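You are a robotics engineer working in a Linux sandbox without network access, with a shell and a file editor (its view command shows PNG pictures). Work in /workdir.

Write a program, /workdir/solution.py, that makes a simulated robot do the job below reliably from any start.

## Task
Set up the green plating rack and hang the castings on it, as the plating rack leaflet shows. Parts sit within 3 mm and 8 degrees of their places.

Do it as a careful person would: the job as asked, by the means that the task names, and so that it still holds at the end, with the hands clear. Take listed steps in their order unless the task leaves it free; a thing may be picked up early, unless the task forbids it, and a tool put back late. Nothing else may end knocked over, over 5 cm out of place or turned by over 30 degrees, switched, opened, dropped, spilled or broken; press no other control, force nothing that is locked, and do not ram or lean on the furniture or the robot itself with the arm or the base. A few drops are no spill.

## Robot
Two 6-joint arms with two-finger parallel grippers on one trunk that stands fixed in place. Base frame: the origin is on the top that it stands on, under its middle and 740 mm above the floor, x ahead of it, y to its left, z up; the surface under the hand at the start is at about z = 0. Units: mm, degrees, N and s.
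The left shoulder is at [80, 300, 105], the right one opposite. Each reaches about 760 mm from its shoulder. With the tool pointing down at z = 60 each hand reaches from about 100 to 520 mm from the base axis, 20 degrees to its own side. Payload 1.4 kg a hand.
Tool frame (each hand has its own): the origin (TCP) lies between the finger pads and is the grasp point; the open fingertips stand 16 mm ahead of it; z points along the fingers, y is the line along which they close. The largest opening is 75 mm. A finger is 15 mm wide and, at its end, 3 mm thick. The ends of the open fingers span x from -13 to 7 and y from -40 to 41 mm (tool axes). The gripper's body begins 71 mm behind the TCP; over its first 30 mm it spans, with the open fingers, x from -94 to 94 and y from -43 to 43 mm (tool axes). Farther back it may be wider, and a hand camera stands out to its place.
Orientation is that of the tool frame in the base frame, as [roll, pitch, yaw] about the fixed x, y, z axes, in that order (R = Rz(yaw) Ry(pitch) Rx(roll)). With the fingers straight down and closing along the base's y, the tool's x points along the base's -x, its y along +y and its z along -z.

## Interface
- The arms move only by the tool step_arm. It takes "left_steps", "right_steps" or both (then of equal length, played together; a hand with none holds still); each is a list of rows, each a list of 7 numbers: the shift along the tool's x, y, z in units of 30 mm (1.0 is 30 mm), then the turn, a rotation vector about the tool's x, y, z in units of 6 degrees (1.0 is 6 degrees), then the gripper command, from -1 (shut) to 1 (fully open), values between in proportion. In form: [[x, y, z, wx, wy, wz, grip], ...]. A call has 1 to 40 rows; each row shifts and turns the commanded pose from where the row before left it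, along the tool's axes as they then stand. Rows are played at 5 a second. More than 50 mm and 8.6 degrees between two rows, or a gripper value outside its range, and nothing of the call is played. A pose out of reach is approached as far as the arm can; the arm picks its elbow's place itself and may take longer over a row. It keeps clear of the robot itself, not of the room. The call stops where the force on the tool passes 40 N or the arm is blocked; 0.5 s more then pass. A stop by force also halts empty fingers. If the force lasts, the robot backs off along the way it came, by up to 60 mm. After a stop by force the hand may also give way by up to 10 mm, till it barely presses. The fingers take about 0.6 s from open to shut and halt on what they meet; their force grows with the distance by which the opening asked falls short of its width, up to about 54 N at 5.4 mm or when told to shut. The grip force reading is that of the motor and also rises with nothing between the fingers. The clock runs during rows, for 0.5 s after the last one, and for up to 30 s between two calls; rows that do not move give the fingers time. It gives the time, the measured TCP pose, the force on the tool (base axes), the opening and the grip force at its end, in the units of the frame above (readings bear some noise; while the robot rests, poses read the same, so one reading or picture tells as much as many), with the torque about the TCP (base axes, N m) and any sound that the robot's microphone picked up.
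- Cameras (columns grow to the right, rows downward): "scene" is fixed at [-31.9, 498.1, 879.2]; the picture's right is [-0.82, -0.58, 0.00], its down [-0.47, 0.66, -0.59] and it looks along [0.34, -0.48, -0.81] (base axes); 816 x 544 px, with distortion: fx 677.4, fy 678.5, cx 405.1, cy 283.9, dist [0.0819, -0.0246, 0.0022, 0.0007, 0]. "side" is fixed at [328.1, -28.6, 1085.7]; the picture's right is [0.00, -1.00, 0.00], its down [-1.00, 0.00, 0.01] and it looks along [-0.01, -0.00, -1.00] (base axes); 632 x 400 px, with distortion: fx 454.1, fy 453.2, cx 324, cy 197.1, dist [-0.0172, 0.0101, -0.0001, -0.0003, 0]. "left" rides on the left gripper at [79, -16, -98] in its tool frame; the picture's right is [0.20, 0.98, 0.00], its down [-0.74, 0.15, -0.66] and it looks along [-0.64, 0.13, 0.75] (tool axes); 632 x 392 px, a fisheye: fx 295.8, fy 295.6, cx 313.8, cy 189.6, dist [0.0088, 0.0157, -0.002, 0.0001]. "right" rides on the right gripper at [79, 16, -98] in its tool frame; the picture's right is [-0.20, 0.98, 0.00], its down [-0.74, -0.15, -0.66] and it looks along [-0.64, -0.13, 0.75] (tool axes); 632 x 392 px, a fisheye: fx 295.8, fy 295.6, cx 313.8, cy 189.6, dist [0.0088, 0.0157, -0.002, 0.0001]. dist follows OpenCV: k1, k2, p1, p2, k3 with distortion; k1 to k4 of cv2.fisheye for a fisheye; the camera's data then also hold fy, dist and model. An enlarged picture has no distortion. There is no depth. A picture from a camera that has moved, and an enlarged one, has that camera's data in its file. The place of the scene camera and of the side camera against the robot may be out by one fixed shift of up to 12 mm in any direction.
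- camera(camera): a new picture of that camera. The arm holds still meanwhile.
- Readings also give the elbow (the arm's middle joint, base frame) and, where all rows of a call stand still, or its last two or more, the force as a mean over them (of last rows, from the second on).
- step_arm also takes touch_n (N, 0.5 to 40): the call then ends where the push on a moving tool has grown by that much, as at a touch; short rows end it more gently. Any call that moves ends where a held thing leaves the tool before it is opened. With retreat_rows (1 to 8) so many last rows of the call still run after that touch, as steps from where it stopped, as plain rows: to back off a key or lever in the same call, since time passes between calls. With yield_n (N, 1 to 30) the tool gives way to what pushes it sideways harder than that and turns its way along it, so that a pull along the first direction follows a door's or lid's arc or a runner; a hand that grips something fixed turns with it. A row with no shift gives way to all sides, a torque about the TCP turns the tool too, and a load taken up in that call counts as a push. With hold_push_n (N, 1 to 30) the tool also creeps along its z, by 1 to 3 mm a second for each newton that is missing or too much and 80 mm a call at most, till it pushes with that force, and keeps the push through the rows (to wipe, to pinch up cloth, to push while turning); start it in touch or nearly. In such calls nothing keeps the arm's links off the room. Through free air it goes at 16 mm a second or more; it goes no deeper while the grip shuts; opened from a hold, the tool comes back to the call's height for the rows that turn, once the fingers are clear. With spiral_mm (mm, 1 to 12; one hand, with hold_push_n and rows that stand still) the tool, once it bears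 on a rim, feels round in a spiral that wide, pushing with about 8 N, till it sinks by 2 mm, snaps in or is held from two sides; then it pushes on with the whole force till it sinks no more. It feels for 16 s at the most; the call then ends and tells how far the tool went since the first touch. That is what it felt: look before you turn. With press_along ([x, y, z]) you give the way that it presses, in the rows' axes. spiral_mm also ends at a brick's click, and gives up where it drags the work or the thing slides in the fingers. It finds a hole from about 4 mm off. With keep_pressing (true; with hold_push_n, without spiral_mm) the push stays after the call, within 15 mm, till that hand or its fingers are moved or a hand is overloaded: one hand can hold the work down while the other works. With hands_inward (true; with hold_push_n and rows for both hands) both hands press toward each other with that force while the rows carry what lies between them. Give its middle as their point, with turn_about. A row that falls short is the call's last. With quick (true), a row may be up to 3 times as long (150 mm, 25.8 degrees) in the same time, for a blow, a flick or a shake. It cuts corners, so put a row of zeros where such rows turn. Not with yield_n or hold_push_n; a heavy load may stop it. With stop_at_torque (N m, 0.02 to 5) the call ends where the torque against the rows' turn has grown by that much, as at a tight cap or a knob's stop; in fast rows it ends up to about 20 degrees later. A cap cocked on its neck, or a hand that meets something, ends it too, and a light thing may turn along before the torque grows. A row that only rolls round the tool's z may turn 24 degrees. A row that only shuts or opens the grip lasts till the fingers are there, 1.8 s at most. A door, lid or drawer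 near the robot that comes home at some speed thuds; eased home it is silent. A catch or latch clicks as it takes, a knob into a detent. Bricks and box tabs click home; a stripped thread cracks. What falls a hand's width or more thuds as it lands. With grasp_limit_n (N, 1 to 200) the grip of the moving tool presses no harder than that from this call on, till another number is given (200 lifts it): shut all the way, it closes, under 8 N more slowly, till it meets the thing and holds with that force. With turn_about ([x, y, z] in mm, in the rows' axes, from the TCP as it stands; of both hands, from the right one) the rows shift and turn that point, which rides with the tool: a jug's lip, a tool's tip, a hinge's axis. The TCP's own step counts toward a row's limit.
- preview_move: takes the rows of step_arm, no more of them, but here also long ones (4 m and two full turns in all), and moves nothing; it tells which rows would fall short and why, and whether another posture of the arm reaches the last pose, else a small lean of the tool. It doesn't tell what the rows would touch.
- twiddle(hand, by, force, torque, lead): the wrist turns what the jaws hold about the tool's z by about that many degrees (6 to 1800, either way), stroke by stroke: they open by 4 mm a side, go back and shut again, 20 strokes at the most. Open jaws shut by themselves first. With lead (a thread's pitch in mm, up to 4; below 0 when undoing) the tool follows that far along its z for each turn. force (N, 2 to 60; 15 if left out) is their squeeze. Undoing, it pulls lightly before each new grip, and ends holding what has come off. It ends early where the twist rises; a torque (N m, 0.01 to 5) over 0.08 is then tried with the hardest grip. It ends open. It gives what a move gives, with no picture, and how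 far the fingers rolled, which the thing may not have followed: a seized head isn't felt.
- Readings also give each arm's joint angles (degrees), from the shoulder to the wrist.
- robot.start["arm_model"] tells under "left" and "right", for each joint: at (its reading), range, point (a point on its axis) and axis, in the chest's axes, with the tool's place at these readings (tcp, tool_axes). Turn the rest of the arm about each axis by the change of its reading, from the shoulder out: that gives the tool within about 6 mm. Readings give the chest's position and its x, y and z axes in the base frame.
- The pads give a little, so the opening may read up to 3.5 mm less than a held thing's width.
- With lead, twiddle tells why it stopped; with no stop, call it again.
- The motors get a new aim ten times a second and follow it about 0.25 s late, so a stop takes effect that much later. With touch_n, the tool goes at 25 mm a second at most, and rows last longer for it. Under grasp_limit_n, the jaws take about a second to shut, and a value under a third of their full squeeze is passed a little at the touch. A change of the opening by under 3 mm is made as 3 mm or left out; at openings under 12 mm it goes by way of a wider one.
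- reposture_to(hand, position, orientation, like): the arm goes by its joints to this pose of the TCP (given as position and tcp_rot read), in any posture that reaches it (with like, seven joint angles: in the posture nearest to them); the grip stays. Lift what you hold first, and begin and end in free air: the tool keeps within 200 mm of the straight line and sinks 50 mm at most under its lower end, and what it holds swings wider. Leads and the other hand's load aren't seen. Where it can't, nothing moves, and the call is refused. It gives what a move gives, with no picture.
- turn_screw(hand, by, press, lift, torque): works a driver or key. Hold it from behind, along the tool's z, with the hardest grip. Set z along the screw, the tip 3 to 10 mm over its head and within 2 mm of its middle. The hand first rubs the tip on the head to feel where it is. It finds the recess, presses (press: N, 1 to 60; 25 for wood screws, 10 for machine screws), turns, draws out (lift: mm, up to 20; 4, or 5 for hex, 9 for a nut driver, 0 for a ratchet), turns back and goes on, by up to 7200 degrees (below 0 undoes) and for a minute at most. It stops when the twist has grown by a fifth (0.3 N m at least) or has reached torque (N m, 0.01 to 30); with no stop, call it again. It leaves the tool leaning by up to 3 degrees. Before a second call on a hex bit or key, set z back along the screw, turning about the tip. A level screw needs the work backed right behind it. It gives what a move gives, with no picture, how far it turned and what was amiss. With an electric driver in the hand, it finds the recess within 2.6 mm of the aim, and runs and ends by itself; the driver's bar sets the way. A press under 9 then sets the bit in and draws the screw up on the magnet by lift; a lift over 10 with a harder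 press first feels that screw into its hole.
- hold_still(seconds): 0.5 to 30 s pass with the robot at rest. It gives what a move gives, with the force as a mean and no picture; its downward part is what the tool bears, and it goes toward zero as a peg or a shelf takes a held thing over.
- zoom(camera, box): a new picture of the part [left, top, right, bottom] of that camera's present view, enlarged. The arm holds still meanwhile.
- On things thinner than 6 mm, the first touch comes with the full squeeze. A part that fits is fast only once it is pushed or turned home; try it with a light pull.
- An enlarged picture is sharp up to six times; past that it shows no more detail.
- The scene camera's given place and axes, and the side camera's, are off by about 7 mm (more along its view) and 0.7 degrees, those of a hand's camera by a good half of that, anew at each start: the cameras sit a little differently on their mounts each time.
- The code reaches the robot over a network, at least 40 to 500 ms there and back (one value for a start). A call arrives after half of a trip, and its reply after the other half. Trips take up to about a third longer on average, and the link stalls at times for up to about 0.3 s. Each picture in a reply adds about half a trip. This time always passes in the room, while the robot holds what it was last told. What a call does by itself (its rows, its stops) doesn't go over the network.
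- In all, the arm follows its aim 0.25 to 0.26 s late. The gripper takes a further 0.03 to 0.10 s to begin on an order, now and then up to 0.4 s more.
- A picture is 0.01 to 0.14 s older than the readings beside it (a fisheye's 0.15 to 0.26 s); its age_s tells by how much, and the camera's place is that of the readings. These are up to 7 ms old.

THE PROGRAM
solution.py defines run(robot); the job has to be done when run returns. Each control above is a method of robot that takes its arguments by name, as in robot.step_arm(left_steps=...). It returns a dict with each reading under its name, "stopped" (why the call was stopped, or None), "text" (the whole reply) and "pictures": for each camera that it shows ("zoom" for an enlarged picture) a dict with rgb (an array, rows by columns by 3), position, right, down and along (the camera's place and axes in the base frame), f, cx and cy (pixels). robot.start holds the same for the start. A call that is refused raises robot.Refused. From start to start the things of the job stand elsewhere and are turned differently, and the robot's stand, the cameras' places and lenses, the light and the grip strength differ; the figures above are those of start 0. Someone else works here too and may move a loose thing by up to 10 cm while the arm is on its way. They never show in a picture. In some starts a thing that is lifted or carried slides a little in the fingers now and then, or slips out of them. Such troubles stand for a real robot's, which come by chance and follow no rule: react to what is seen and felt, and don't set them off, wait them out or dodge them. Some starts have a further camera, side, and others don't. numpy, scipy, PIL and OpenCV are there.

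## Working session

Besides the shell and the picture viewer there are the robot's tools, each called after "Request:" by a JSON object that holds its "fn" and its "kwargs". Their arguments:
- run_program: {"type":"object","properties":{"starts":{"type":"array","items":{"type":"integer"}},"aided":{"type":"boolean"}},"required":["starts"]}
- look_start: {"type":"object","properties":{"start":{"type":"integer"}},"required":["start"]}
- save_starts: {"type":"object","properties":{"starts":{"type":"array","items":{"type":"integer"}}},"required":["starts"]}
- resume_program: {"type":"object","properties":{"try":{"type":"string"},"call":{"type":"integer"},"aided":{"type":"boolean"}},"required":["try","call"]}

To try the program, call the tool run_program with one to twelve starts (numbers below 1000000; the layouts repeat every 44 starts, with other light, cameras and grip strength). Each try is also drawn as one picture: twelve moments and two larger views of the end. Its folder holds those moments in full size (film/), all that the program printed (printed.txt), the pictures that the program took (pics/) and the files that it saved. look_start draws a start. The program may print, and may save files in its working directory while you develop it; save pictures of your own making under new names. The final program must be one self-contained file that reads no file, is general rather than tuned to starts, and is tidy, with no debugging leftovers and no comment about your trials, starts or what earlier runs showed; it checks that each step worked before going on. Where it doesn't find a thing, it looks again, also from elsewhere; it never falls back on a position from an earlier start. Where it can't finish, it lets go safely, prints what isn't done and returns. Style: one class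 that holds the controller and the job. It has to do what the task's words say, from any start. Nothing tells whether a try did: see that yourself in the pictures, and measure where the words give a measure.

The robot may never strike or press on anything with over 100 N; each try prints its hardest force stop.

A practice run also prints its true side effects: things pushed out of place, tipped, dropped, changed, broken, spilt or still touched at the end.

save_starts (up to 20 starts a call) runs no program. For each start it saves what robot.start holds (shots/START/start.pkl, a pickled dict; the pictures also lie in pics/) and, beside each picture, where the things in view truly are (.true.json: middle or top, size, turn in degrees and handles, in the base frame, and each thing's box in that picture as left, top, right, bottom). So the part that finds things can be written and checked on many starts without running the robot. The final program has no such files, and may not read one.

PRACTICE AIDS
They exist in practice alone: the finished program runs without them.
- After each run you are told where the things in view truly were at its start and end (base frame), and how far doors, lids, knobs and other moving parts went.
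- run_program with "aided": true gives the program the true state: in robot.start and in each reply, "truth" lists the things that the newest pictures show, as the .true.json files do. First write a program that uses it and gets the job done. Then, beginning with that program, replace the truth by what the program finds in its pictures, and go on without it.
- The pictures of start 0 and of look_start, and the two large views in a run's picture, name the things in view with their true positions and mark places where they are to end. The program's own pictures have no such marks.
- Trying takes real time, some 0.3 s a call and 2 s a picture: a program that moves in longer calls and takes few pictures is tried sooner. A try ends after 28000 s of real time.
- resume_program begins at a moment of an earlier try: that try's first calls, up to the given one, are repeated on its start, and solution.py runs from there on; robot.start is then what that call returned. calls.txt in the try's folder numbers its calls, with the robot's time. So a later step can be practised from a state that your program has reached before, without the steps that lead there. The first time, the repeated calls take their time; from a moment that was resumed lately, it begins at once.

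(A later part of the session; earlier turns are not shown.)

```bash
cd /workdir; python3 - <<'E'
s=open('t.py').read()
s=s.replace("def pl(qs,tag,**k): b.play(h,[fk(h,q) for q in qs]);b.mv[-1].update(tag=tag,q0=q0,**k)","def pl(Q,tag,**k): b.play(h,[fk(h,q) for q in Q]);b.mv[-1].update(tag=tag,q0=q0,**k);b.save()")
open('t.py','w').write(s)
E
cat base1.py t.py > solution.py
```

```text
(no output)
```

Request:
{"fn": "run_program", "kwargs": {"starts": [44], "aided": true}}

```text
start 44: the program ran to its end; ended at 503 s after 356 calls; force stops 0; side effects: none; picture: runs/010_start44/film.png
truly, at the start (base frame, mm): plating rack frame middle [393.0, 29.0, 108.0], turned -92.0 degrees; pronged bar middle [368.0, 214.0, 9.0], turned -4.0 degrees; pronged bar middle [418.0, 280.0, 9.0], turned 1.0 degrees; pronged bar middle [398.0, 354.0, 9.0], turned -5.0 degrees; cast ring middle [273.0, -87.0, 12.0], turned 178.0 degrees; cast ring middle [163.0, 4.0, 12.0], turned -35.0 degrees; cast ring middle [355.0, -337.0, 12.0], turned 143.0 degrees; cast ring middle [269.0, 26.0, 12.0], turned 91.0 degrees; cast medium hoop middle [329.0, -228.0, 20.0], turned -83.0 degrees; cast medium hoop middle [368.0, -223.0, 20.0], turned -83.0 degrees; cast medium hoop middle [408.0, -218.0, 20.0], turned -83.0 degrees; cast medium hoop middle [448.0, -213.0, 20.0], turned -83.0 degrees; cast large hoop middle [322.0, -172.0, 23.0], turned -83.0 degrees; cast large hoop middle [361.0, -167.0, 23.0], turned -83.0 degrees; cast large hoop middle [401.0, -162.0, 23.0], turned -83.0 degrees; cast large hoop middle [441.0, -157.0, 23.0], turned -83.0 degrees
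truly, at the end (base frame, mm): plating rack frame middle [433.0, 8.0, 108.0], turned -92.0 degrees; pronged bar middle [368.0, 214.0, 9.0], turned -4.0 degrees; pronged bar middle [418.0, 280.0, 9.0], turned 1.0 degrees; pronged bar middle [398.0, 354.0, 9.0], turned -5.0 degrees; cast ring middle [273.0, -87.0, 12.0], turned 178.0 degrees; cast ring middle [163.0, 4.0, 12.0], turned -35.0 degrees; cast ring middle [355.0, -337.0, 12.0], turned 143.0 degrees; cast ring middle [269.0, 26.0, 12.0], turned 91.0 degrees; cast medium hoop middle [329.0, -228.0, 20.0], turned -83.0 degrees; cast medium hoop middle [368.0, -223.0, 20.0], turned -83.0 degrees; cast medium hoop middle [408.0, -218.0, 20.0], turned -83.0 degrees; cast medium hoop middle [448.0, -213.0, 20.0], turned -83.0 degrees; cast large hoop middle [322.0, -172.0, 23.0], turned -83.0 degrees; cast large hoop middle [361.0, -167.0, 23.0], turned -83.0 degrees; cast large hoop middle [401.0, -162.0, 23.0], turned -83.0 degrees; cast large hoop middle [441.0, -157.0, 23.0], turned -83.0 degrees
```

```bash
cd /workdir; python3 an.py
```

```text
dith left [ 0.08  0.61 -0.53  0.59  0.05  0.13] [0.12 0.29 0.32 0.25 0.18 0.18] [0.8 1.1 1.6]
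dith right [-0.12  0.21  0.32  0.08 -0.08  0.  ] [0.12 0.23 0.23 0.14 0.13 0.1 ] [1.2 0.9 1.4]
dith2 left [ 0.21  0.61 -0.4   0.4   0.22  0.26] [0.17 0.35 0.29 0.24 0.26 0.26] [1.4 1.5 3.3]
dith2 right [-0.1   0.07  0.37  0.05 -0.16 -0.07] [0.22 0.39 0.2  0.35 0.21 0.23] [0.7 1.6 2.5]
```

View /workdir/m.png

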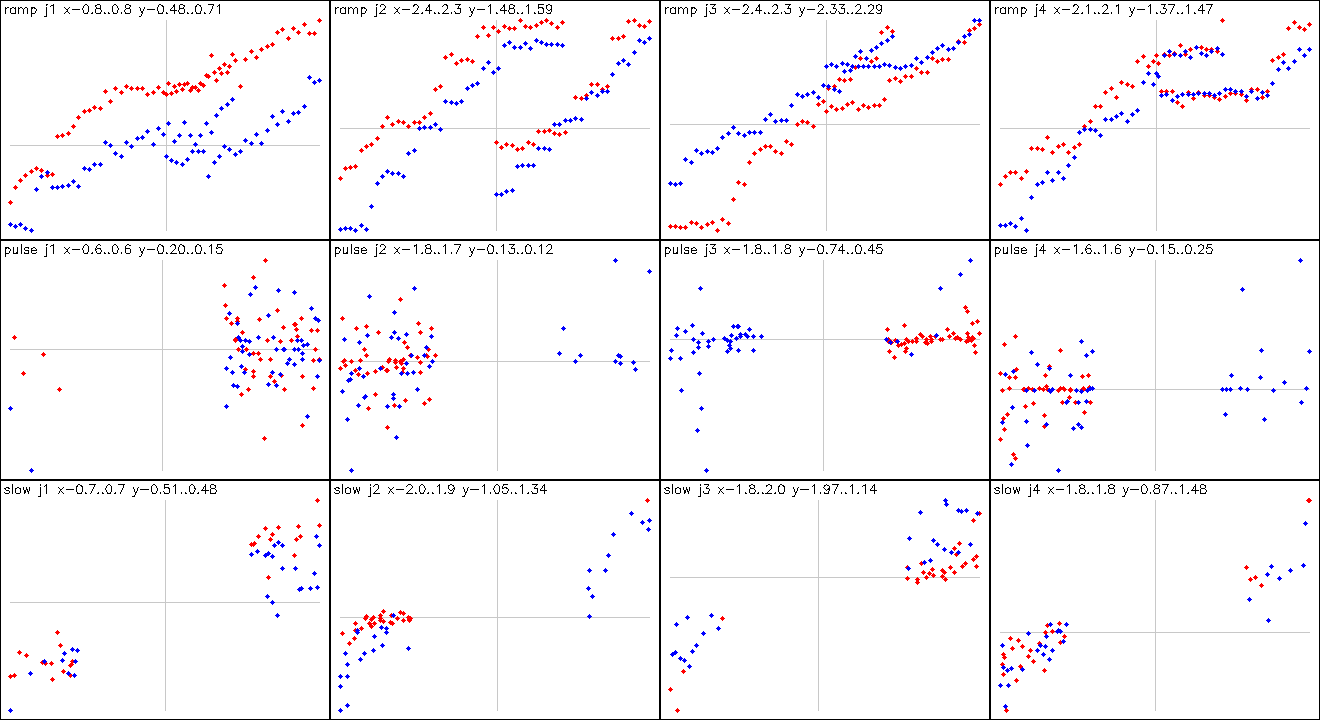

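Request:
{"fn": "save_starts", "kwargs": {"starts": [20,21,22,23,24,25,26,27,28,29,30,31]}}

```text
shots/20: start.pkl, pics/000_scene.true.json, pics/000_right.true.json, pics/000_left.true.json, pics/000_side.true.json
shots/21: start.pkl, pics/000_scene.true.json, pics/000_right.true.json, pics/000_left.true.json, pics/000_side.true.json
shots/22: start.pkl, pics/000_scene.true.json, pics/000_right.true.json, pics/000_left.true.json, pics/000_side.true.json
shots/23: start.pkl, pics/000_scene.true.json, pics/000_right.true.json, pics/000_left.true.json, pics/000_side.true.json
shots/24: start.pkl, pics/000_scene.true.json, pics/000_right.true.json, pics/000_left.true.json, pics/000_side.true.json
shots/25: start.pkl, pics/000_scene.true.json, pics/000_right.true.json, pics/000_left.true.json, pics/000_side.true.json
shots/26: start.pkl, pics/000_scene.true.json, pics/000_right.true.json, pics/000_left.true.json, pics/000_side.true.json
shots/27: start.pkl, pics/000_scene.true.json, pics/000_right.true.json, pics/000_left.true.json, pics/000_side.true.json
shots/28: start.pkl, pics/000_scene.true.json, pics/000_right.true.json, pics/000_left.true.json, pics/000_side.true.json
shots/29: start.pkl, pics/000_scene.true.json, pics/000_right.true.json, pics/000_left.true.json, pics/000_side.true.json
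shots/30: start.pkl, pics/000_scene.true.json, pics/000_right.true.json, pics/000_left.true.json, pics/000_side.true.json
shots/31: start.pkl, pics/000_scene.true.json, pics/000_right.true.json, pics/000_left.true.json, pics/000_side.true.json
```

```bash
cd /workdir
python3 -c "
from util import *
o=[]
for s in list(range(6,32))[:24]:
  st=pickle.load(open(f'shots/{s}/start.pkl','rb'));ims=[]
  for c in('side','scene'):
    if c not in st['pictures']: print(s,'no side');continue
    p=dict(st['pictures'][c]);K=np.array([[p['f'],0,p['cx']],[0,p['fy'],p['cy']],[0,0,1]]);p['rgb']=cv2.undistort(p['rgb'],K,p['dist'])
    ims.append((p['along'][2],rect(p,[0,0,0],[0,-1,0],[1,0,0],(-650,700),(-50,850),.29,step=200,gam=.8)))
  im=min(ims,key=lambda a:a[0])[1];cv2.putText(im,str(s),(5,250),0,.7,(0,255,255),2);o.append(im)
cv2.imwrite('m.png',tile(o,4))
"
```

```text
(no output)
```

View /workdir/m.png

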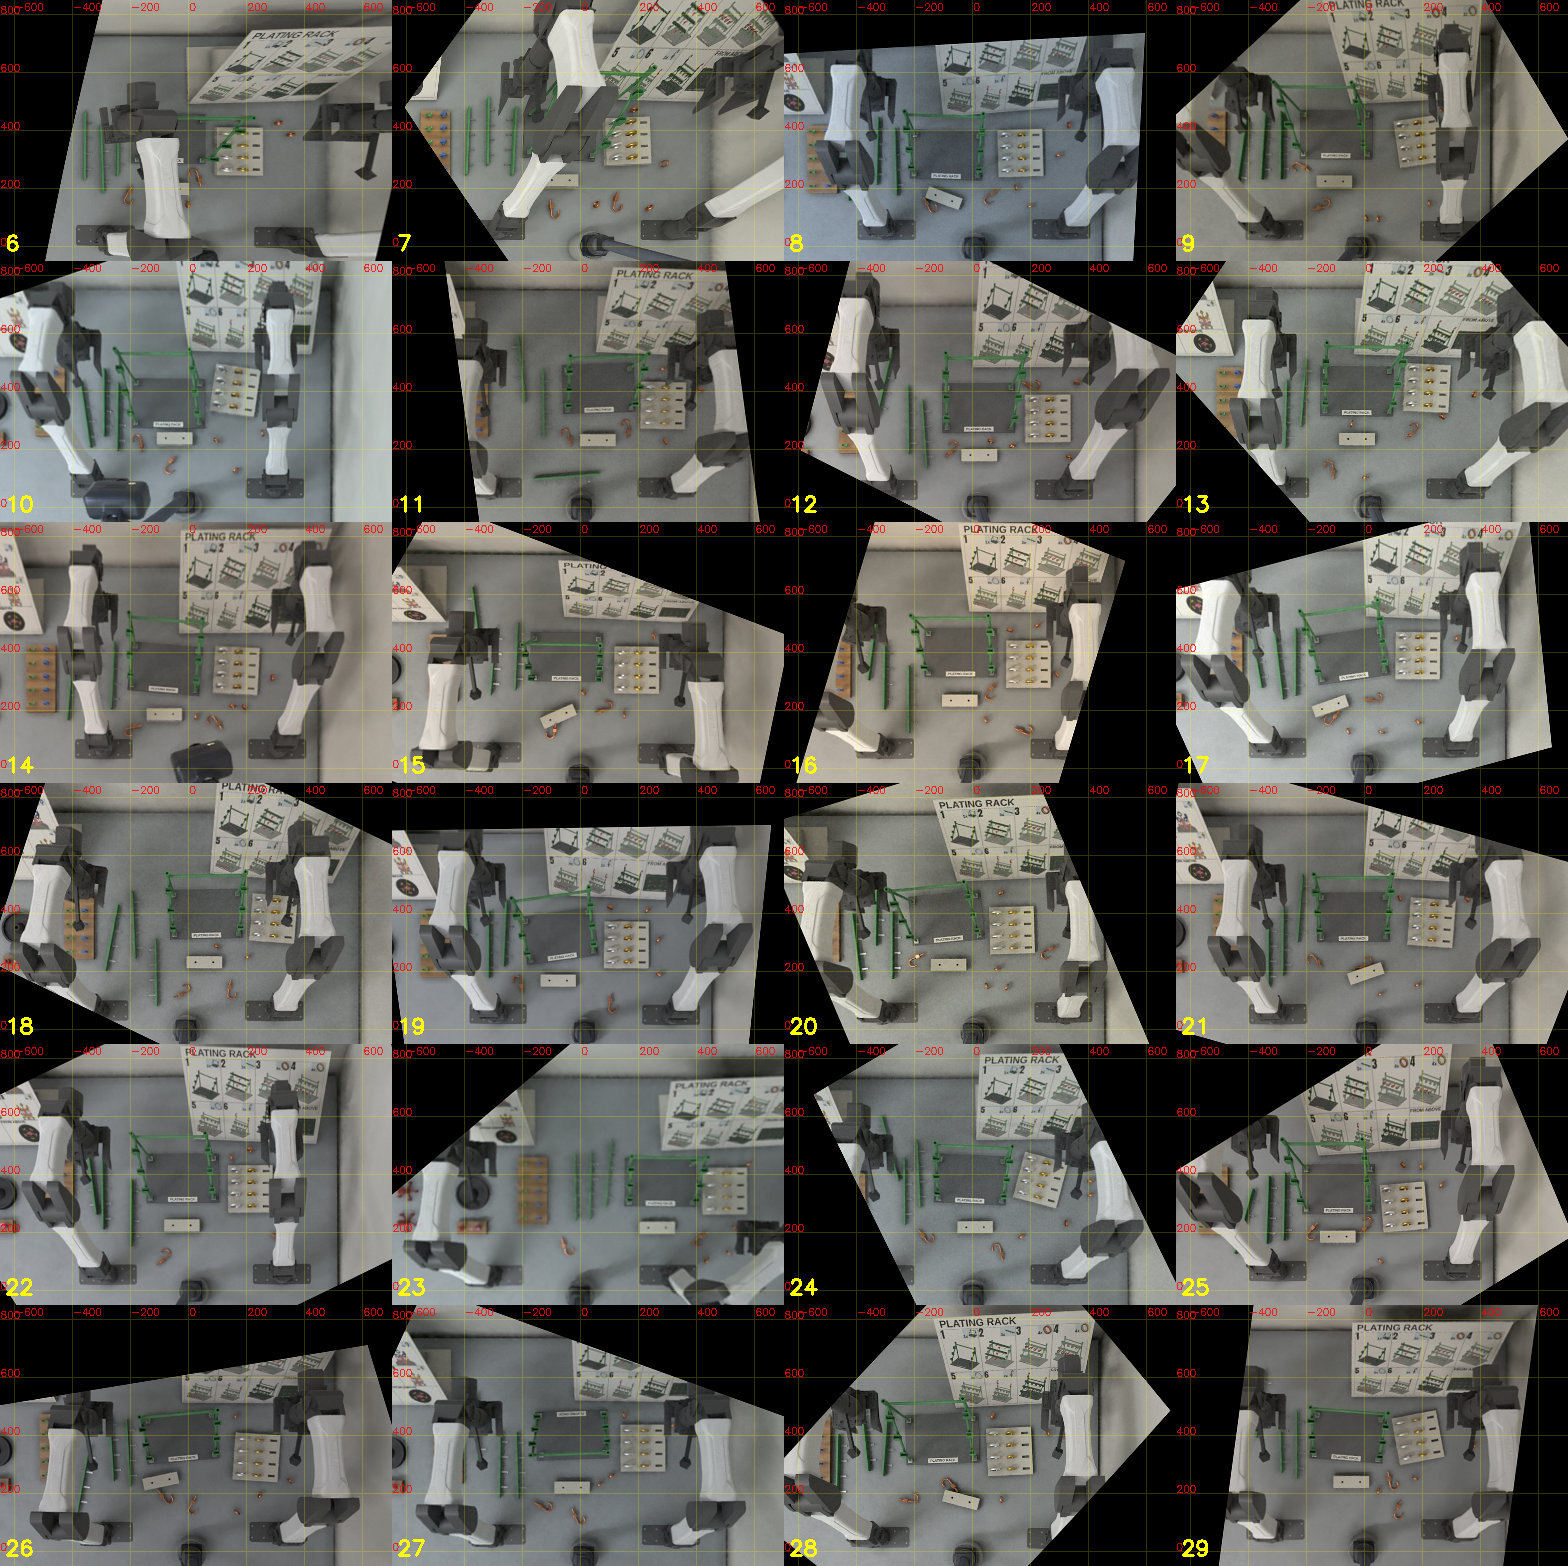

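```bash
cd /workdir && ls -la && cat base1.py
```

```text
total 72872
drwxr-xr-x  6 agent agent     4096 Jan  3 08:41 .
drwxr-xr-x 22 root  root      4096 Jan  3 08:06 ..
-rw-r--r--  1 agent agent      695 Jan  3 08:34 an.py
-rw-r--r--  1 agent agent     1182 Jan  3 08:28 ba2.py
-rw-r--r--  1 agent agent     3361 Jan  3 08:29 ba3.py
-rw-r--r--  1 agent agent     1769 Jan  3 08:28 ba_rack.py
-rw-r--r--  1 agent agent     1816 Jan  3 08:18 base0.py
-rw-r--r--  1 agent agent     3532 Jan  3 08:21 base1.py
-rw-r--r--  1 agent agent      131 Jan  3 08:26 chk.py
-rw-r--r--  1 agent agent     1385 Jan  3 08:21 kfit.py
-rw-r--r--  1 agent agent  3579842 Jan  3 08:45 m.png
-rw-r--r--  1 agent agent  2038394 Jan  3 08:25 m2.png
-rw-r--r--  1 agent agent  3727737 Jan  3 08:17 m_scene.png
-rw-r--r--  1 agent agent  2212870 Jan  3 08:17 m_side.png
-rw-r--r--  1 agent agent      398 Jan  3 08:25 mont.py
drwxr-xr-x  2 agent agent     4096 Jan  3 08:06 pics
-rw-r--r--  1 agent agent 31481285 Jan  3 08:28 rack_ba.pkl
-rw-r--r--  1 agent agent 31481436 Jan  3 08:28 rack_ba2.pkl
drwxr-xr-x 11 agent agent     4096 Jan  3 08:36 runs
drwxr-xr-x 34 agent agent     4096 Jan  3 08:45 shots
-rw-r--r--  1 agent agent     4714 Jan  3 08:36 solution.py
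drwxr-xr-x  3 agent agent     4096 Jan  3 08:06 start0
-rw-r--r--  1 agent agent     1182 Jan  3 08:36 t.py
-rw-r--r--  1 agent agent     2047 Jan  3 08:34 util.py
-rw-r--r--  1 agent agent     5829 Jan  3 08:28 vis0.py
import numpy as np, pickle, time, cv2
from scipy.spatial.transform import Rotation as Rot
np.set_printoptions(suppress=True,linewidth=200)
def rpy(a): return Rot.from_euler('xyz',a,degrees=True).as_matrix()
def rv(v): return Rot.from_rotvec(np.asarray(v,float),degrees=True).as_matrix()
def lg(R): return Rot.from_matrix(R).as_rotvec(degrees=True)
DOWN=np.diag([-1.,1,-1])
def ori(yaw,tilt=0,lean=0,roll=0):
    return rv([0,0,yaw])@rv([lean,0,0])@rv([0,-tilt,0])@DOWN@rv([0,0,roll])
def T_(p,R=np.eye(3)):
    T=np.eye(4);T[:3,:3]=R;T[:3,3]=p;return T
SG={'left':1,'right':-1}
LO=np.array([-148,-88,16,-88,-88,-118.]);HI=np.array([148,118,175,88,88,118.])
def fk(h,q):
    R=rv([0,0,q[0]]); p=np.array([60,300*SG[h],104.9])+R@[20,0,0]
    R=R@rv([0,q[1],0]); p=p+R@[0,0,264]
    R=R@rv([0,q[2],0]); p=p+R@[-60,0,245]
    R=R@rv([0,q[3],0]); p=p+R@[0,0,74]
    R=R@rv([q[4],0,0])@rv([0,0,q[5]])
    return T_(p+R@[44,0,166.27],R)
def ik(h,T):
    R=T[:3,:3];W=T[:3,3]-R@[44,0,166.27]-[60,300*SG[h],104.9]
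    a=np.arctan2(W[1],W[0]);M=rv([0,0,-np.degrees(a)])@R
    b=-np.arcsin(M[1,2]);ph=np.arctan2(M[0,2],M[2,2])%(2*np.pi);c=np.arctan2(M[1,0],M[1,1])
    r=np.hypot(*W[:2])-20-74*np.sin(ph);z=W[2]-74*np.cos(ph);L=np.hypot(60,245)
    ce=(r*r+z*z-264**2-L*L)/(2*264*L)
    if abs(ce)>1: return None
    e=np.arccos(ce);q2=np.arctan2(r,z)-np.arctan2(L*np.sin(e),264+L*np.cos(e));q3=e+np.arctan2(60,245)
    return np.degrees([a,q2,q3,ph-q2-q3,b,c])
def ok(q): return q is not None and (q>LO+2).all() and (q<HI-2).all()
class B:
    def __init__(s,robot):
        s.r=robot; s.last=robot.start; s.log=[]; s.mv=[]
        s.cmd={h:s.pose(h) for h in('left','right')}; s.g={'left':1,'right':1}
    def pose(s,h): return T_(s.last[h+'_position'],rpy(s.last[h+'_tcp_rot']))
    def q(s,h): return ik(h,s.pose(h))
    def play(s,h,Ts,**k):
        rows=[];T0=s.cmd[h]
        for T in Ts:
            D=np.linalg.inv(T0)@T;T0=T
            rows.append([*map(float,D[:3,3]/30),*map(float,lg(D[:3,:3])/6),s.g[h]])
        for i in range(0,len(rows),40):
            s.last=s.r.step_arm(**{h+'_steps':rows[i:i+40]},**k)
        s.cmd[h]=T0
        if s.last['stopped']: print('STOP',s.last['stopped']); s.cmd[h]=s.pose(h)
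        ex=[l for l in s.last['text'].split('\n') if not l.startswith(('left_','right_','t:','chest','left joints','right joints'))]
        if ex: print(ex)
        s.mv.append(dict(h=h,qc=ik(h,s.cmd[h]),q=s.q(h),n=len(rows),read={k:v for k,v in s.last.items() if k not in('pictures','truth','text')}))
    def goq(s,h,q,g=None,still=0,w=3,**k):
        assert ok(q),q
        if g is not None: s.g[h]=g
        q0=ik(h,s.cmd[h]);n=max(1,int(np.ceil(np.linalg.norm((q-q0)*[1,1,1,.6,.6,.6])/w)))
        s.play(h,[fk(h,q0+(q-q0)*min(i+1,n)/n) for i in range(n+still)],**k)
    def go(s,h,p,R,**k): s.goq(h,ik(h,T_(p,R)),**k)
    def pic(s,c,box=None,tag=''):
        r=s.r.camera(camera=c) if box is None else s.r.zoom(camera=c,box=box)
        p=list(r['pictures'].values())[0]
        s.log.append(dict(cam=c,box=box,tag=tag,pic=p,read={k:v for k,v in s.last.items() if k not in('pictures',)},cmd=dict(s.cmd),truth=r.get('truth')))
        return p
    def zat(s,c,P,half,tag=''):
        p=s.r.start['pictures'][c];d=np.array(P)-p['position'];z=d@p['along']
        u=p['cx']+p['f']*d@p['right']/z;v=p['cy']+p['f']*d@p['down']/z;k=half*p['f']/z
        return s.pic(c,[int(u-k),int(v-k*.63),int(u+k),int(v+k*.63)],tag)
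    def save(s): pickle.dump(s.log,open('log.pkl','wb'));pickle.dump(s.mv,open('mv.pkl','wb'))
```

```bash
cd /workdir && ls shots/27 shots/27/pics && python3 -c "
import json,glob
for s in range(0,32):
    T={}
    for f in sorted(glob.glob(f'shots/{s}/pics/*.true.json')):
        d=json.load(open(f))
        if s==0 and not T: print(json.dumps(d)[:600])
        things=d if isinstance(d,list) else d.get('things',d)
        for t in things: T[t['name']]=t
    if s==0: print(list(T))
"; cat util.py; cat vis0.py
```

```text
shots/27:
pics
start.pkl

shots/27/pics:
000_left.json
000_left.png
000_left.true.json
000_right.json
000_right.png
000_right.true.json
000_scene.json
000_scene.png
000_scene.true.json
000_side.json
000_side.png
000_side.true.json
{"time_s": 0.0, "things": [{"name": "plating rack frame", "centre": [393.0, 29.0, 108.0], "size": [250.0, 170.0, 215.0], "yaw": -92.0, "tilt": 0, "foot_top_z": [0.0, 215.0], "box": [-5, -87, 198, 435]}, {"name": "pronged bar", "centre": [368.0, 214.0, 9.0], "size": [231.0, 28.0, 18.0], "yaw": -4.0, "tilt": 0, "foot_top_z": [0.0, 18.0], "box": [186, -122, 272, 157]}, {"name": "pronged bar", "centre": [418.0, 280.0, 9.0], "size": [231.0, 28.0, 18.0], "yaw": 1.0, "tilt": 0, "foot_top_z": [0.0, 18.0], "box": [272, -38, 353, 233]}, {"name": "pronged bar", "centre": [398.0, 354.0, 9.0], "size": [231
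['plating rack frame', 'pronged bar', 'cast ring', 'cast medium hoop', 'cast large hoop']
from base1 import *
def camT(p): 
    R=np.array([p['right'],p['down'],p['along']]).T;u,_,v=np.linalg.svd(R);return T_(p['position'],u@v)
def proj(p,P,C=None):
    C=camT(p) if C is None else C
    X=(np.asarray(P,float)-C[:3,3])@C[:3,:3]
    return np.stack([p['cx']+p['f']*X[...,0]/X[...,2],p['cy']+p['f']*X[...,1]/X[...,2]],-1)
def rect(p,O,U,V,ur,vr,s,C=None,step=10,gam=0.7,grid=True):
    u=np.arange(ur[0],ur[1],1/s);v=np.arange(vr[1],vr[0],-1/s)
    P=np.array(O)+u[None,:,None]*np.array(U)+v[:,None,None]*np.array(V)
    m=proj(p,P,C).astype(np.float32)
    im=cv2.remap(p['rgb'],m[...,0],m[...,1],cv2.INTER_CUBIC);im=(255*(im/255.)**gam).astype(np.uint8)[...,::-1].copy();o=im.copy()
    for a in range(-(-ur[0]//step)*step,ur[1],step):
        x=int(round((a-ur[0])*s));cv2.line(o,(x,0),(x,im.shape[0]),(0,255,255),1);cv2.putText(im,str(a),(x+1,10),0,.33,(0,0,255))
    for a in range(-(-vr[0]//step)*step,vr[1],step):
        y=int(round((vr[1]-a)*s));cv2.line(o,(0,y),(im.shape[1],y),(0,255,255),1);cv2.putText(im,str(a),(0,y-1),0,.33,(0,0,255))
    return cv2.addWeighted(im,.8,o,.2,0) if grid else im
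def tile(ims,n):
    h=max(i.shape[0] for i in ims);w=max(i.shape[1] for i in ims);M=np.zeros((h*((len(ims)+n-1)//n),w*n,3),np.uint8)
    for k,i in enumerate(ims): M[k//n*h:k//n*h+i.shape[0],k%n*w:k%n*w+i.shape[1]]=i
    return M
def plot(series,title='',W=330,H=240,xr=None,yr=None):
    im=np.full((H,W,3),255,np.uint8);X=np.concatenate([s[0] for s in series]);Y=np.concatenate([s[1] for s in series])
    x0,x1=xr or(X.min(),X.max());y0,y1=yr or(Y.min(),Y.max())
    f=lambda x,y:(int(10+(x-x0)/(x1-x0+1e-9)*(W-20)),int(H-10-(y-y0)/(y1-y0+1e-9)*(H-30)))
    cv2.line(im,f(x0,0),f(x1,0),(200,)*3);cv2.line(im,f(0,y0),f(0,y1),(200,)*3);cv2.rectangle(im,(0,0),(W-1,H-1),(0,0,0))
    for s,c in zip(series,[(0,0,255),(255,0,0),(0,150,0),(0,0,0),(255,0,255),(0,200,200)]):
        for x,y in zip(*s): cv2.circle(im,f(x,y),2,c,-1)
    cv2.putText(im,f'{title} x{x0:.1f}..{x1:.1f} y{y0:.2f}..{y1:.2f}',(3,13),0,.42,(0,0,0));return im
from util import *
from scipy.optimize import least_squares
I3=np.eye(3)
def unit(v): v=np.asarray(v,float);return v/(np.linalg.norm(v,axis=-1,keepdims=True)+1e-12)
def ap(T,P): return np.asarray(P,float)@T[:3,:3].T+T[:3,3]
CNT={'list':None,'i':0}
def cnt(x):
    n=max(2,int(round(x)))
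    if CNT['list'] is None: return n
    if CNT['i']>=len(CNT['list']): CNT['list'].append(n)
    CNT['i']+=1;return CNT['list'][CNT['i']-1]
def rows(P,t,n1,n2,r):
    E=np.zeros((len(P),13));E[:,:3]=P;E[:,3:6]=t;E[:,6:9]=n1;E[:,9:12]=n2;E[:,12]=r;return E
def line(a,b,sp):
    n=cnt(np.linalg.norm(b-a)/sp);return a+(b-a)*((np.arange(n)+.5)/n)[:,None]
def box(lo,hi,r=0.,sp=3.):
    lo,hi=np.minimum(lo,hi)*1.,np.maximum(lo,hi)*1.;c=(lo+hi)/2;h=(hi-lo)/2-r;E=[]
    for k in range(3):
        t,u,v=np.roll(I3,-k,0)
        for a in(u,-u):
            for b in(v,-v): m=c+h*(a+b);E.append(rows(line(m-h*t,m+h*t,sp),t,a,b,r))
    S=np.array([[x,y,z] for x in(-1,1) for y in(-1,1) for z in(-1,1)])
    return np.vstack(E),[c+S*(h+.7*r)]
def circ(t,n):
    u=unit(np.cross(t,I3[np.argmin(abs(t))]));a=np.arange(n)[:,None]*2*np.pi/n;return u*np.cos(a)+np.cross(t,u)*np.sin(a)
def rod(a,b,r,sp=4.,caps=''):
    a,b=np.array(a,float),np.array(b,float);t=unit(b-a);E=[rows(line(a,b,sp),t,0,0,r)];N=circ(t,16)
    for k,p,s in(('a',a,-1),('b',b,1)):
        if k in caps: E.append(rows(p+r*N,np.cross(t,N),s*t,N,0))
    return np.vstack(E),[np.vstack([a+r*N,b+r*N])]
def join(L): return np.vstack([l[0] for l in L]),sum([l[1] for l in L],[])
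def px(p,X): return X[...,:2]/np.maximum(X[...,2:],1)*p['f']+[p['cx'],p['cy']]
def paint(p,hulls,T):
    m=np.zeros(p['rgb'].shape[:2],np.uint8)
    for H in hulls:
        X=ap(T,H)
        if X[:,2].min()<5: continue
        cv2.fillConvexPoly(m,cv2.convexHull((np.clip(px(p,X),-2e4,2e4)*8).round().astype(np.int32)),1,8,3)
    return m
def outline(E,T):
    X=ap(T,E[:,:3]);R=T[:3,:3];n=unit(np.cross(E[:,3:6]@R.T,X))
    n=np.vstack([n,-n]);E=np.vstack([E,E]);X=np.vstack([X,X])+n*E[:,12:];no=n@R
    return X,unit(n[:,:2]),((no*E[:,6:9]).sum(1)>=0)&((no*E[:,9:12]).sum(1)>=0)&(X[:,2]>20)
def samp(F,u,b=0): return cv2.remap(F,u[...,0].astype(np.float32),u[...,1].astype(np.float32),cv2.INTER_LINEAR,borderMode=cv2.BORDER_REPLICATE)
def visible(p,S,T,hide=None):
    X,m,v=outline(S[0],T);u=px(p,X);h,w=p['rgb'].shape[:2]
    v&=(u>4).all(1)&(u<[w-5,h-5]).all(1);i=np.nonzero(v)[0]
    M=paint(p,S[1],T)
    for d in(1.7,3.5):
        o=(u[i]+d*m[i]).round().astype(int);i=i[M[o[:,1],o[:,0]]==0]
    if hide is not None: o=u[i].round().astype(int);i=i[hide[o[:,1],o[:,0]]==0]
    return i,X[i],u[i],m[i]
def search(F,u,m,rng,thr):
    s=np.arange(-rng-2,rng+2.1,1.);V=samp(F,u[:,None]+s[None,:,None]*m[:,None]);G=(V[:,:-2]-V[:,2:])/2;s=s[1:-1]
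    pk=(G[:,1:-1]>=G[:,:-2])&(G[:,1:-1]>G[:,2:])&(G[:,1:-1]>thr)
    sc=pk*np.sqrt(np.abs(G[:,1:-1]))*np.exp(-(s[1:-1]/rng)**2);k=sc.argmax(1)+1;r=np.arange(len(u))
    a,b,c=G[r,k-1],G[r,k],G[r,k+1]
    return s[k]+np.clip(.5*(a-c)/np.minimum(a-2*b+c,-1e-6),-.5,.5),sc.max(1)>0
def feat(p,kind):
    f=cv2.GaussianBlur(p['rgb'].astype(np.float32),(0,0),.8);R,G,B=f[...,0],f[...,1],f[...,2]
    return G-np.maximum(R,B) if kind=='green' else R-B
def fit(p,S,T,F,ranges=(30,24,18,12,8,5,3,3),thr=3,hide=None):
    for rng in ranges:
        i,X,u,m=visible(p,S,T,hide);d,g=search(F,u,m,rng,thr);n=len(i)
        i,X,m,tg=i[g],X[g],m[g],(u+d[:,None]*m)[g]
        for _ in range(4):
            e=((tg-px(p,X))*m).sum(1);w=1/(1+(e/(rng/5))**2);c=X.mean(0)
            A=np.c_[m,-(m*X[:,:2]).sum(1)/X[:,2]]*p['f']/X[:,2:];J=np.c_[A,np.cross(X-c,A)*np.pi/180]
            x=np.linalg.solve(J.T@(J*w[:,None])+np.diag([.01]*3+[.1]*3)*rng**2/9,J.T@(w*e))
            R=rv(x[3:]);D=T_(c-R@c+x[:3],R);T=D@T;X=ap(D,X)
    return T,dict(i=i,m=m,tg=tg,e=e,n=n,good=(abs(e)<1).sum()/n)
def shift(p,S,T,F,rng=70,thr=12):
    M=paint(p,S[1],T).astype(np.float32);A=(F>thr).astype(np.float32)
    M,A=[cv2.resize(x,None,fx=.25,fy=.25,interpolation=cv2.INTER_AREA) for x in(M,A)];k=rng//4
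    A=cv2.GaussianBlur(A,(0,0),1)-cv2.GaussianBlur(A,(0,0),6)
    C=cv2.matchTemplate(np.pad(A,k),M,cv2.TM_CCORR);y,x=np.unravel_index(C.argmax(),C.shape)
    ys,xs=np.nonzero(M);c=np.array([xs.mean()*4-p['cx'],ys.mean()*4-p['cy'],p['f']])
    return T_([0,0,0],rv(np.degrees(np.cross(unit(c),unit(c+[(x-k)*4,(y-k)*4,0])))))@T
def draw(p,S,T,z=1,info=None):
    im=cv2.resize((255*(p['rgb'][...,::-1]/255.)**.7).astype(np.uint8),None,fx=z,fy=z,interpolation=cv2.INTER_CUBIC)
    for u in visible(p,S,T)[2]: cv2.circle(im,tuple((((u+.5)*z-.5)*8).round().astype(int)),8,(0,0,255),-1,16,3)
    return im
def bundle(build,P,free,obs,kind,iters=3,ranges=(8,5,3),thr=3):
    P=dict(P)
    for it in range(iters):
        CNT['list']=[];CNT['i']=0;S=build(P)
        for o in obs: o['T'],o['c']=fit(o['p'],S,o['T'],feat(o['p'],kind),ranges if it<iters-1 else ranges+(3,),thr,o.get('hide'))
        def res(S,o,T): c=o['c'];return ((c['tg']-px(o['p'],outline(S[0],T)[0][c['i']]))*c['m']).sum(1)
        for _ in range(4):
            CNT['i']=0;S=build(P);Ss=[]
            for k in free: CNT['i']=0;Ss.append(build({**P,k:P[k]+.01}))
            H=np.eye(len(free))*.5;g=np.zeros(len(free));back=[]
            for o in obs:
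                e=res(S,o,o['T']);w=1/np.sqrt(1+(e/(ranges[-1]/4))**2)
                A=np.array([(res(s,o,o['T'])-e)/.01 for s in Ss]).T*w[:,None]
                Bm=np.array([(res(S,o,o['T']@T_(d[:3],rv(d[3:])))-e)/.01 for d in np.eye(6)*.01]).T*w[:,None]
                Pi=np.linalg.pinv(Bm);A2=A-Bm@(Pi@A);H+=A2.T@A2;g+=A2.T@(e*w);back.append((Pi,A,e*w))
            x=-np.linalg.solve(H,g)
            for k,v in zip(free,x): P[k]+=v
            for o,(Pi,A,e) in zip(obs,back): d=-Pi@(e+A@x);o['T']=o['T']@T_(d[:3],rv(d[3:]))
    CNT['list']=None
    return P
```

```bash
cd /workdir && cat > tr.py <<'E'
import json,glob,numpy as np
def truth(s):
    T=[]
    for f in sorted(glob.glob(f'shots/{s}/pics/*.true.json')):
        for t in json.load(open(f))['things']:
            if not any(t['name']==u['name'] and t['centre']==u['centre'] for u in T): T.append(t)
    return T
if __name__=='__main__':
  for s in range(0,32):
    T=truth(s);o=[f"{s}{'S' if glob.glob(f'shots/{s}/pics/*side.png') else ' '}"]
    for n,k in(('plating rack frame','R'),('pronged bar','B'),('cast ring','r')):
        o.append(k+' '.join(f"({t['centre'][0]:.0f},{t['centre'][1]:.0f},{t['yaw']:.0f}{'F' if t['foot_top_z'][1]<10 else ''})" for t in T if t['name']==n))
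    H=[t for t in T if 'hoop' in t['name']];c=np.mean([t['centre'] for t in H],0)
    L=np.mean([t['centre'] for t in H if 'large' in t['name']],0)-c
    o.append(f"H{len(H)}({c[0]:.0f},{c[1]:.0f},{np.degrees(np.arctan2(L[1],L[0]))-90:.0f})")
    print(' '.join(o))
E
python3 tr.py
```

```text
0S R(393,29,-92) B(368,214,-4) (418,280,1) (398,354,-5) r(273,-87,178) (163,4,-35) (355,-337,143) (269,26,91) H8(385,-192,7)
1S R(357,56,-92) B(350,214,0) (399,303,11) (416,377,178) r(161,54,-50) (223,-71,-62) (167,-28,166) (92,-121,-67) H8(351,-200,-2)
2S R(364,27,-90) B(302,200,-2) (324,263,-1) (392,356,-14) r(244,-49,-162) (182,-226,60) (369,-308,91) (399,-319,-92) H8(336,-170,-2)
3S R(330,107,-91) B(233,267,1) (328,318,0) (363,376,7) r(347,-239,-121) (418,-107,-85) (106,-70,-178) (108,48,-13) H8(308,-96,-3)
4S R(329,105,-91) B(286,298,-6) (280,427,-4) (277,367,1) r(430,-181,131) (206,-34,-60) (230,-253,158) (425,-46,8) H8(311,-155,7)
5S R(367,85,-92) B(393,256,-175) (263,324,2) (450,404,174) r(239,-228,-157) (461,-271,84) (429,-308,-90) (291,-256,-158) H8(362,-118,-1)
6S R(390,90,-90) B(379,252,0) (363,362,0) (320,304,2) r(453,-151,83) (171,29,-8) (446,-272,-62) (406,-313,-71) H8(350,-119,0)
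7S R(388,83,-93) B(363,256,177) (397,323,-1) (363,392,-2) r(134,-219,-46) (286,-270,13) (145,-38,160) (470,-165,-96) H8(362,-120,2)
8S R(317,92,-92) B(293,255,1) (330,316,-2) (276,420,3) r(415,-324,6) (312,-290,-78) (204,-144,9) (139,-192,98) H8(320,-134,1)
9S R(390,90,-90) B(350,264,0) (348,323,-3) (317,397,-8) r(102,-18,17) (154,-232,14) (100,-59,5) (481,-277,30F) H8(362,-171,8)
10S R(350,65,-90) B(302,224,-1) (350,270,0) (313,334,8) r(120,-165,135) (246,-258,-162) (220,-101,-114) (325,-290,76) H8(395,-140,-8)
11S R(402,-64,-88) B(349,115,1) (467,212,-174) (89,45,-86) r(470,-285,-72) (219,-293,35) (469,-395,149) (397,-413,-117) H8(344,-261,-2)
12S R(340,-10,-90) B(251,165,4) (299,219,0) (420,299,-13) r(224,-49,-112) (207,-123,-80) (169,-315,-114) (421,-342,68) H8(300,-219,0)
13S R(390,40,-90) B(381,210,-4) (309,270,-1) (311,342,9) r(379,-356,168) (278,57,-22) (96,10,-81) (303,-248,55) H8(401,-172,-2)
14S R(338,87,-95) B(312,257,-3) (325,318,-4) (273,403,-4) r(303,-281,11) (170,-19,161) (202,-185,50) (206,-144,-95) H8(330,-133,-3)
15S R(390,46,-90) B(391,206,-2) (374,285,-4) (512,365,-172) r(197,-152,4) (272,-12,-139) (372,-338,58) (466,-251,-175) H8(350,-169,0)
16S R(390,40,-90) B(230,204,0) (309,288,-1) (410,351,172) r(160,-48,-150) (465,-129,75) (483,-225,118) (315,-290,31) H8(350,-169,0)
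17S R(379,45,-82) B(355,222,-1) (344,280,7) (383,359,10) r(435,-319,-16) (113,-61,75) (116,53,-159) (148,-186,-123) H8(376,-162,-1)
18S R(392,-65,-89) B(191,115,-179) (354,169,3) (307,244,-11) r(412,-475,-45) (461,-416,52) (280,-103,68) (245,-209,114) H8(377,-271,-5)
19S R(331,88,-82) B(339,264,-2) (300,320,0) (361,394,4) r(318,-253,149) (429,-87,64) (420,-215,130) (199,-256,-94) H8(300,-119,0)
20S R(386,100,-85) B(292,272,0) (406,326,-1) (289,395,7) r(148,-107,-19) (152,-39,30) (470,-89,-61) (210,-75,96) H8(342,-101,1)
21S R(390,40,-90) B(420,209,-5) (307,268,-1) (267,318,-1) r(157,-177,105) (452,-118,30) (128,-51,-68) (446,-346,41) H8(370,-201,-4)
22S R(390,40,-90) B(270,203,-1) (331,301,0) (379,361,-173) r(473,-241,-123) (458,-129,21) (413,-338,-103) (484,-192,-99) H8(350,-169,0)
23S R(381,-273,-91) B(406,-105,-6) (367,-44,-1) (363,7,1) r(224,-527,-130) (113,-431,-35) (444,-576,123) (137,-508,-118) H8(350,-469,0)
24S R(390,4,-93) B(410,172,2) (350,220,0) (495,292,-166) r(237,-324,-1) (193,-170,120) (382,-408,-93) (334,-410,120) H8(392,-213,-15)
25S R(340,90,-90) B(279,262,-1) (268,318,-2) (227,400,-16) r(419,-131,46) (93,-54,47) (414,-193,178) (351,-261,157) H8(274,-110,5)
26S R(387,33,-85) B(333,203,3) (352,259,3) (241,356,-10) r(237,-336,43) (131,-155,53) (458,-152,135) (189,-234,-36) H8(319,-198,-4)
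27S R(404,41,92) B(300,217,2) (303,276,-1) (432,355,2) r(236,-54,134) (473,-137,-180) (440,-305,119) (265,-95,122) H8(360,-178,0)
28S R(395,90,-88) B(383,268,-4) (399,338,7) (292,428,0) r(472,-81,-27) (191,-112,-178) (418,-269,-174) (405,-314,-66) H8(352,-114,3)
29S R(380,52,-94) B(350,214,0) (370,268,1) (488,337,-7) r(194,-52,-7) (349,-379,-9) (237,-178,70) (460,-352,106) H8(370,-164,11)
30S R(368,86,-86) B(347,258,2) (333,305,0) (279,392,14) r(212,-28,4) (462,-141,-40) (461,-209,-132) (180,-194,-111) H8(342,-135,0)
31S R(371,40,-90) B(440,208,6) (293,296,3) (332,357,175) r(247,-192,-7) (243,-315,118) (367,-352,-155) (164,-56,146) H8(385,-162,-5)
```

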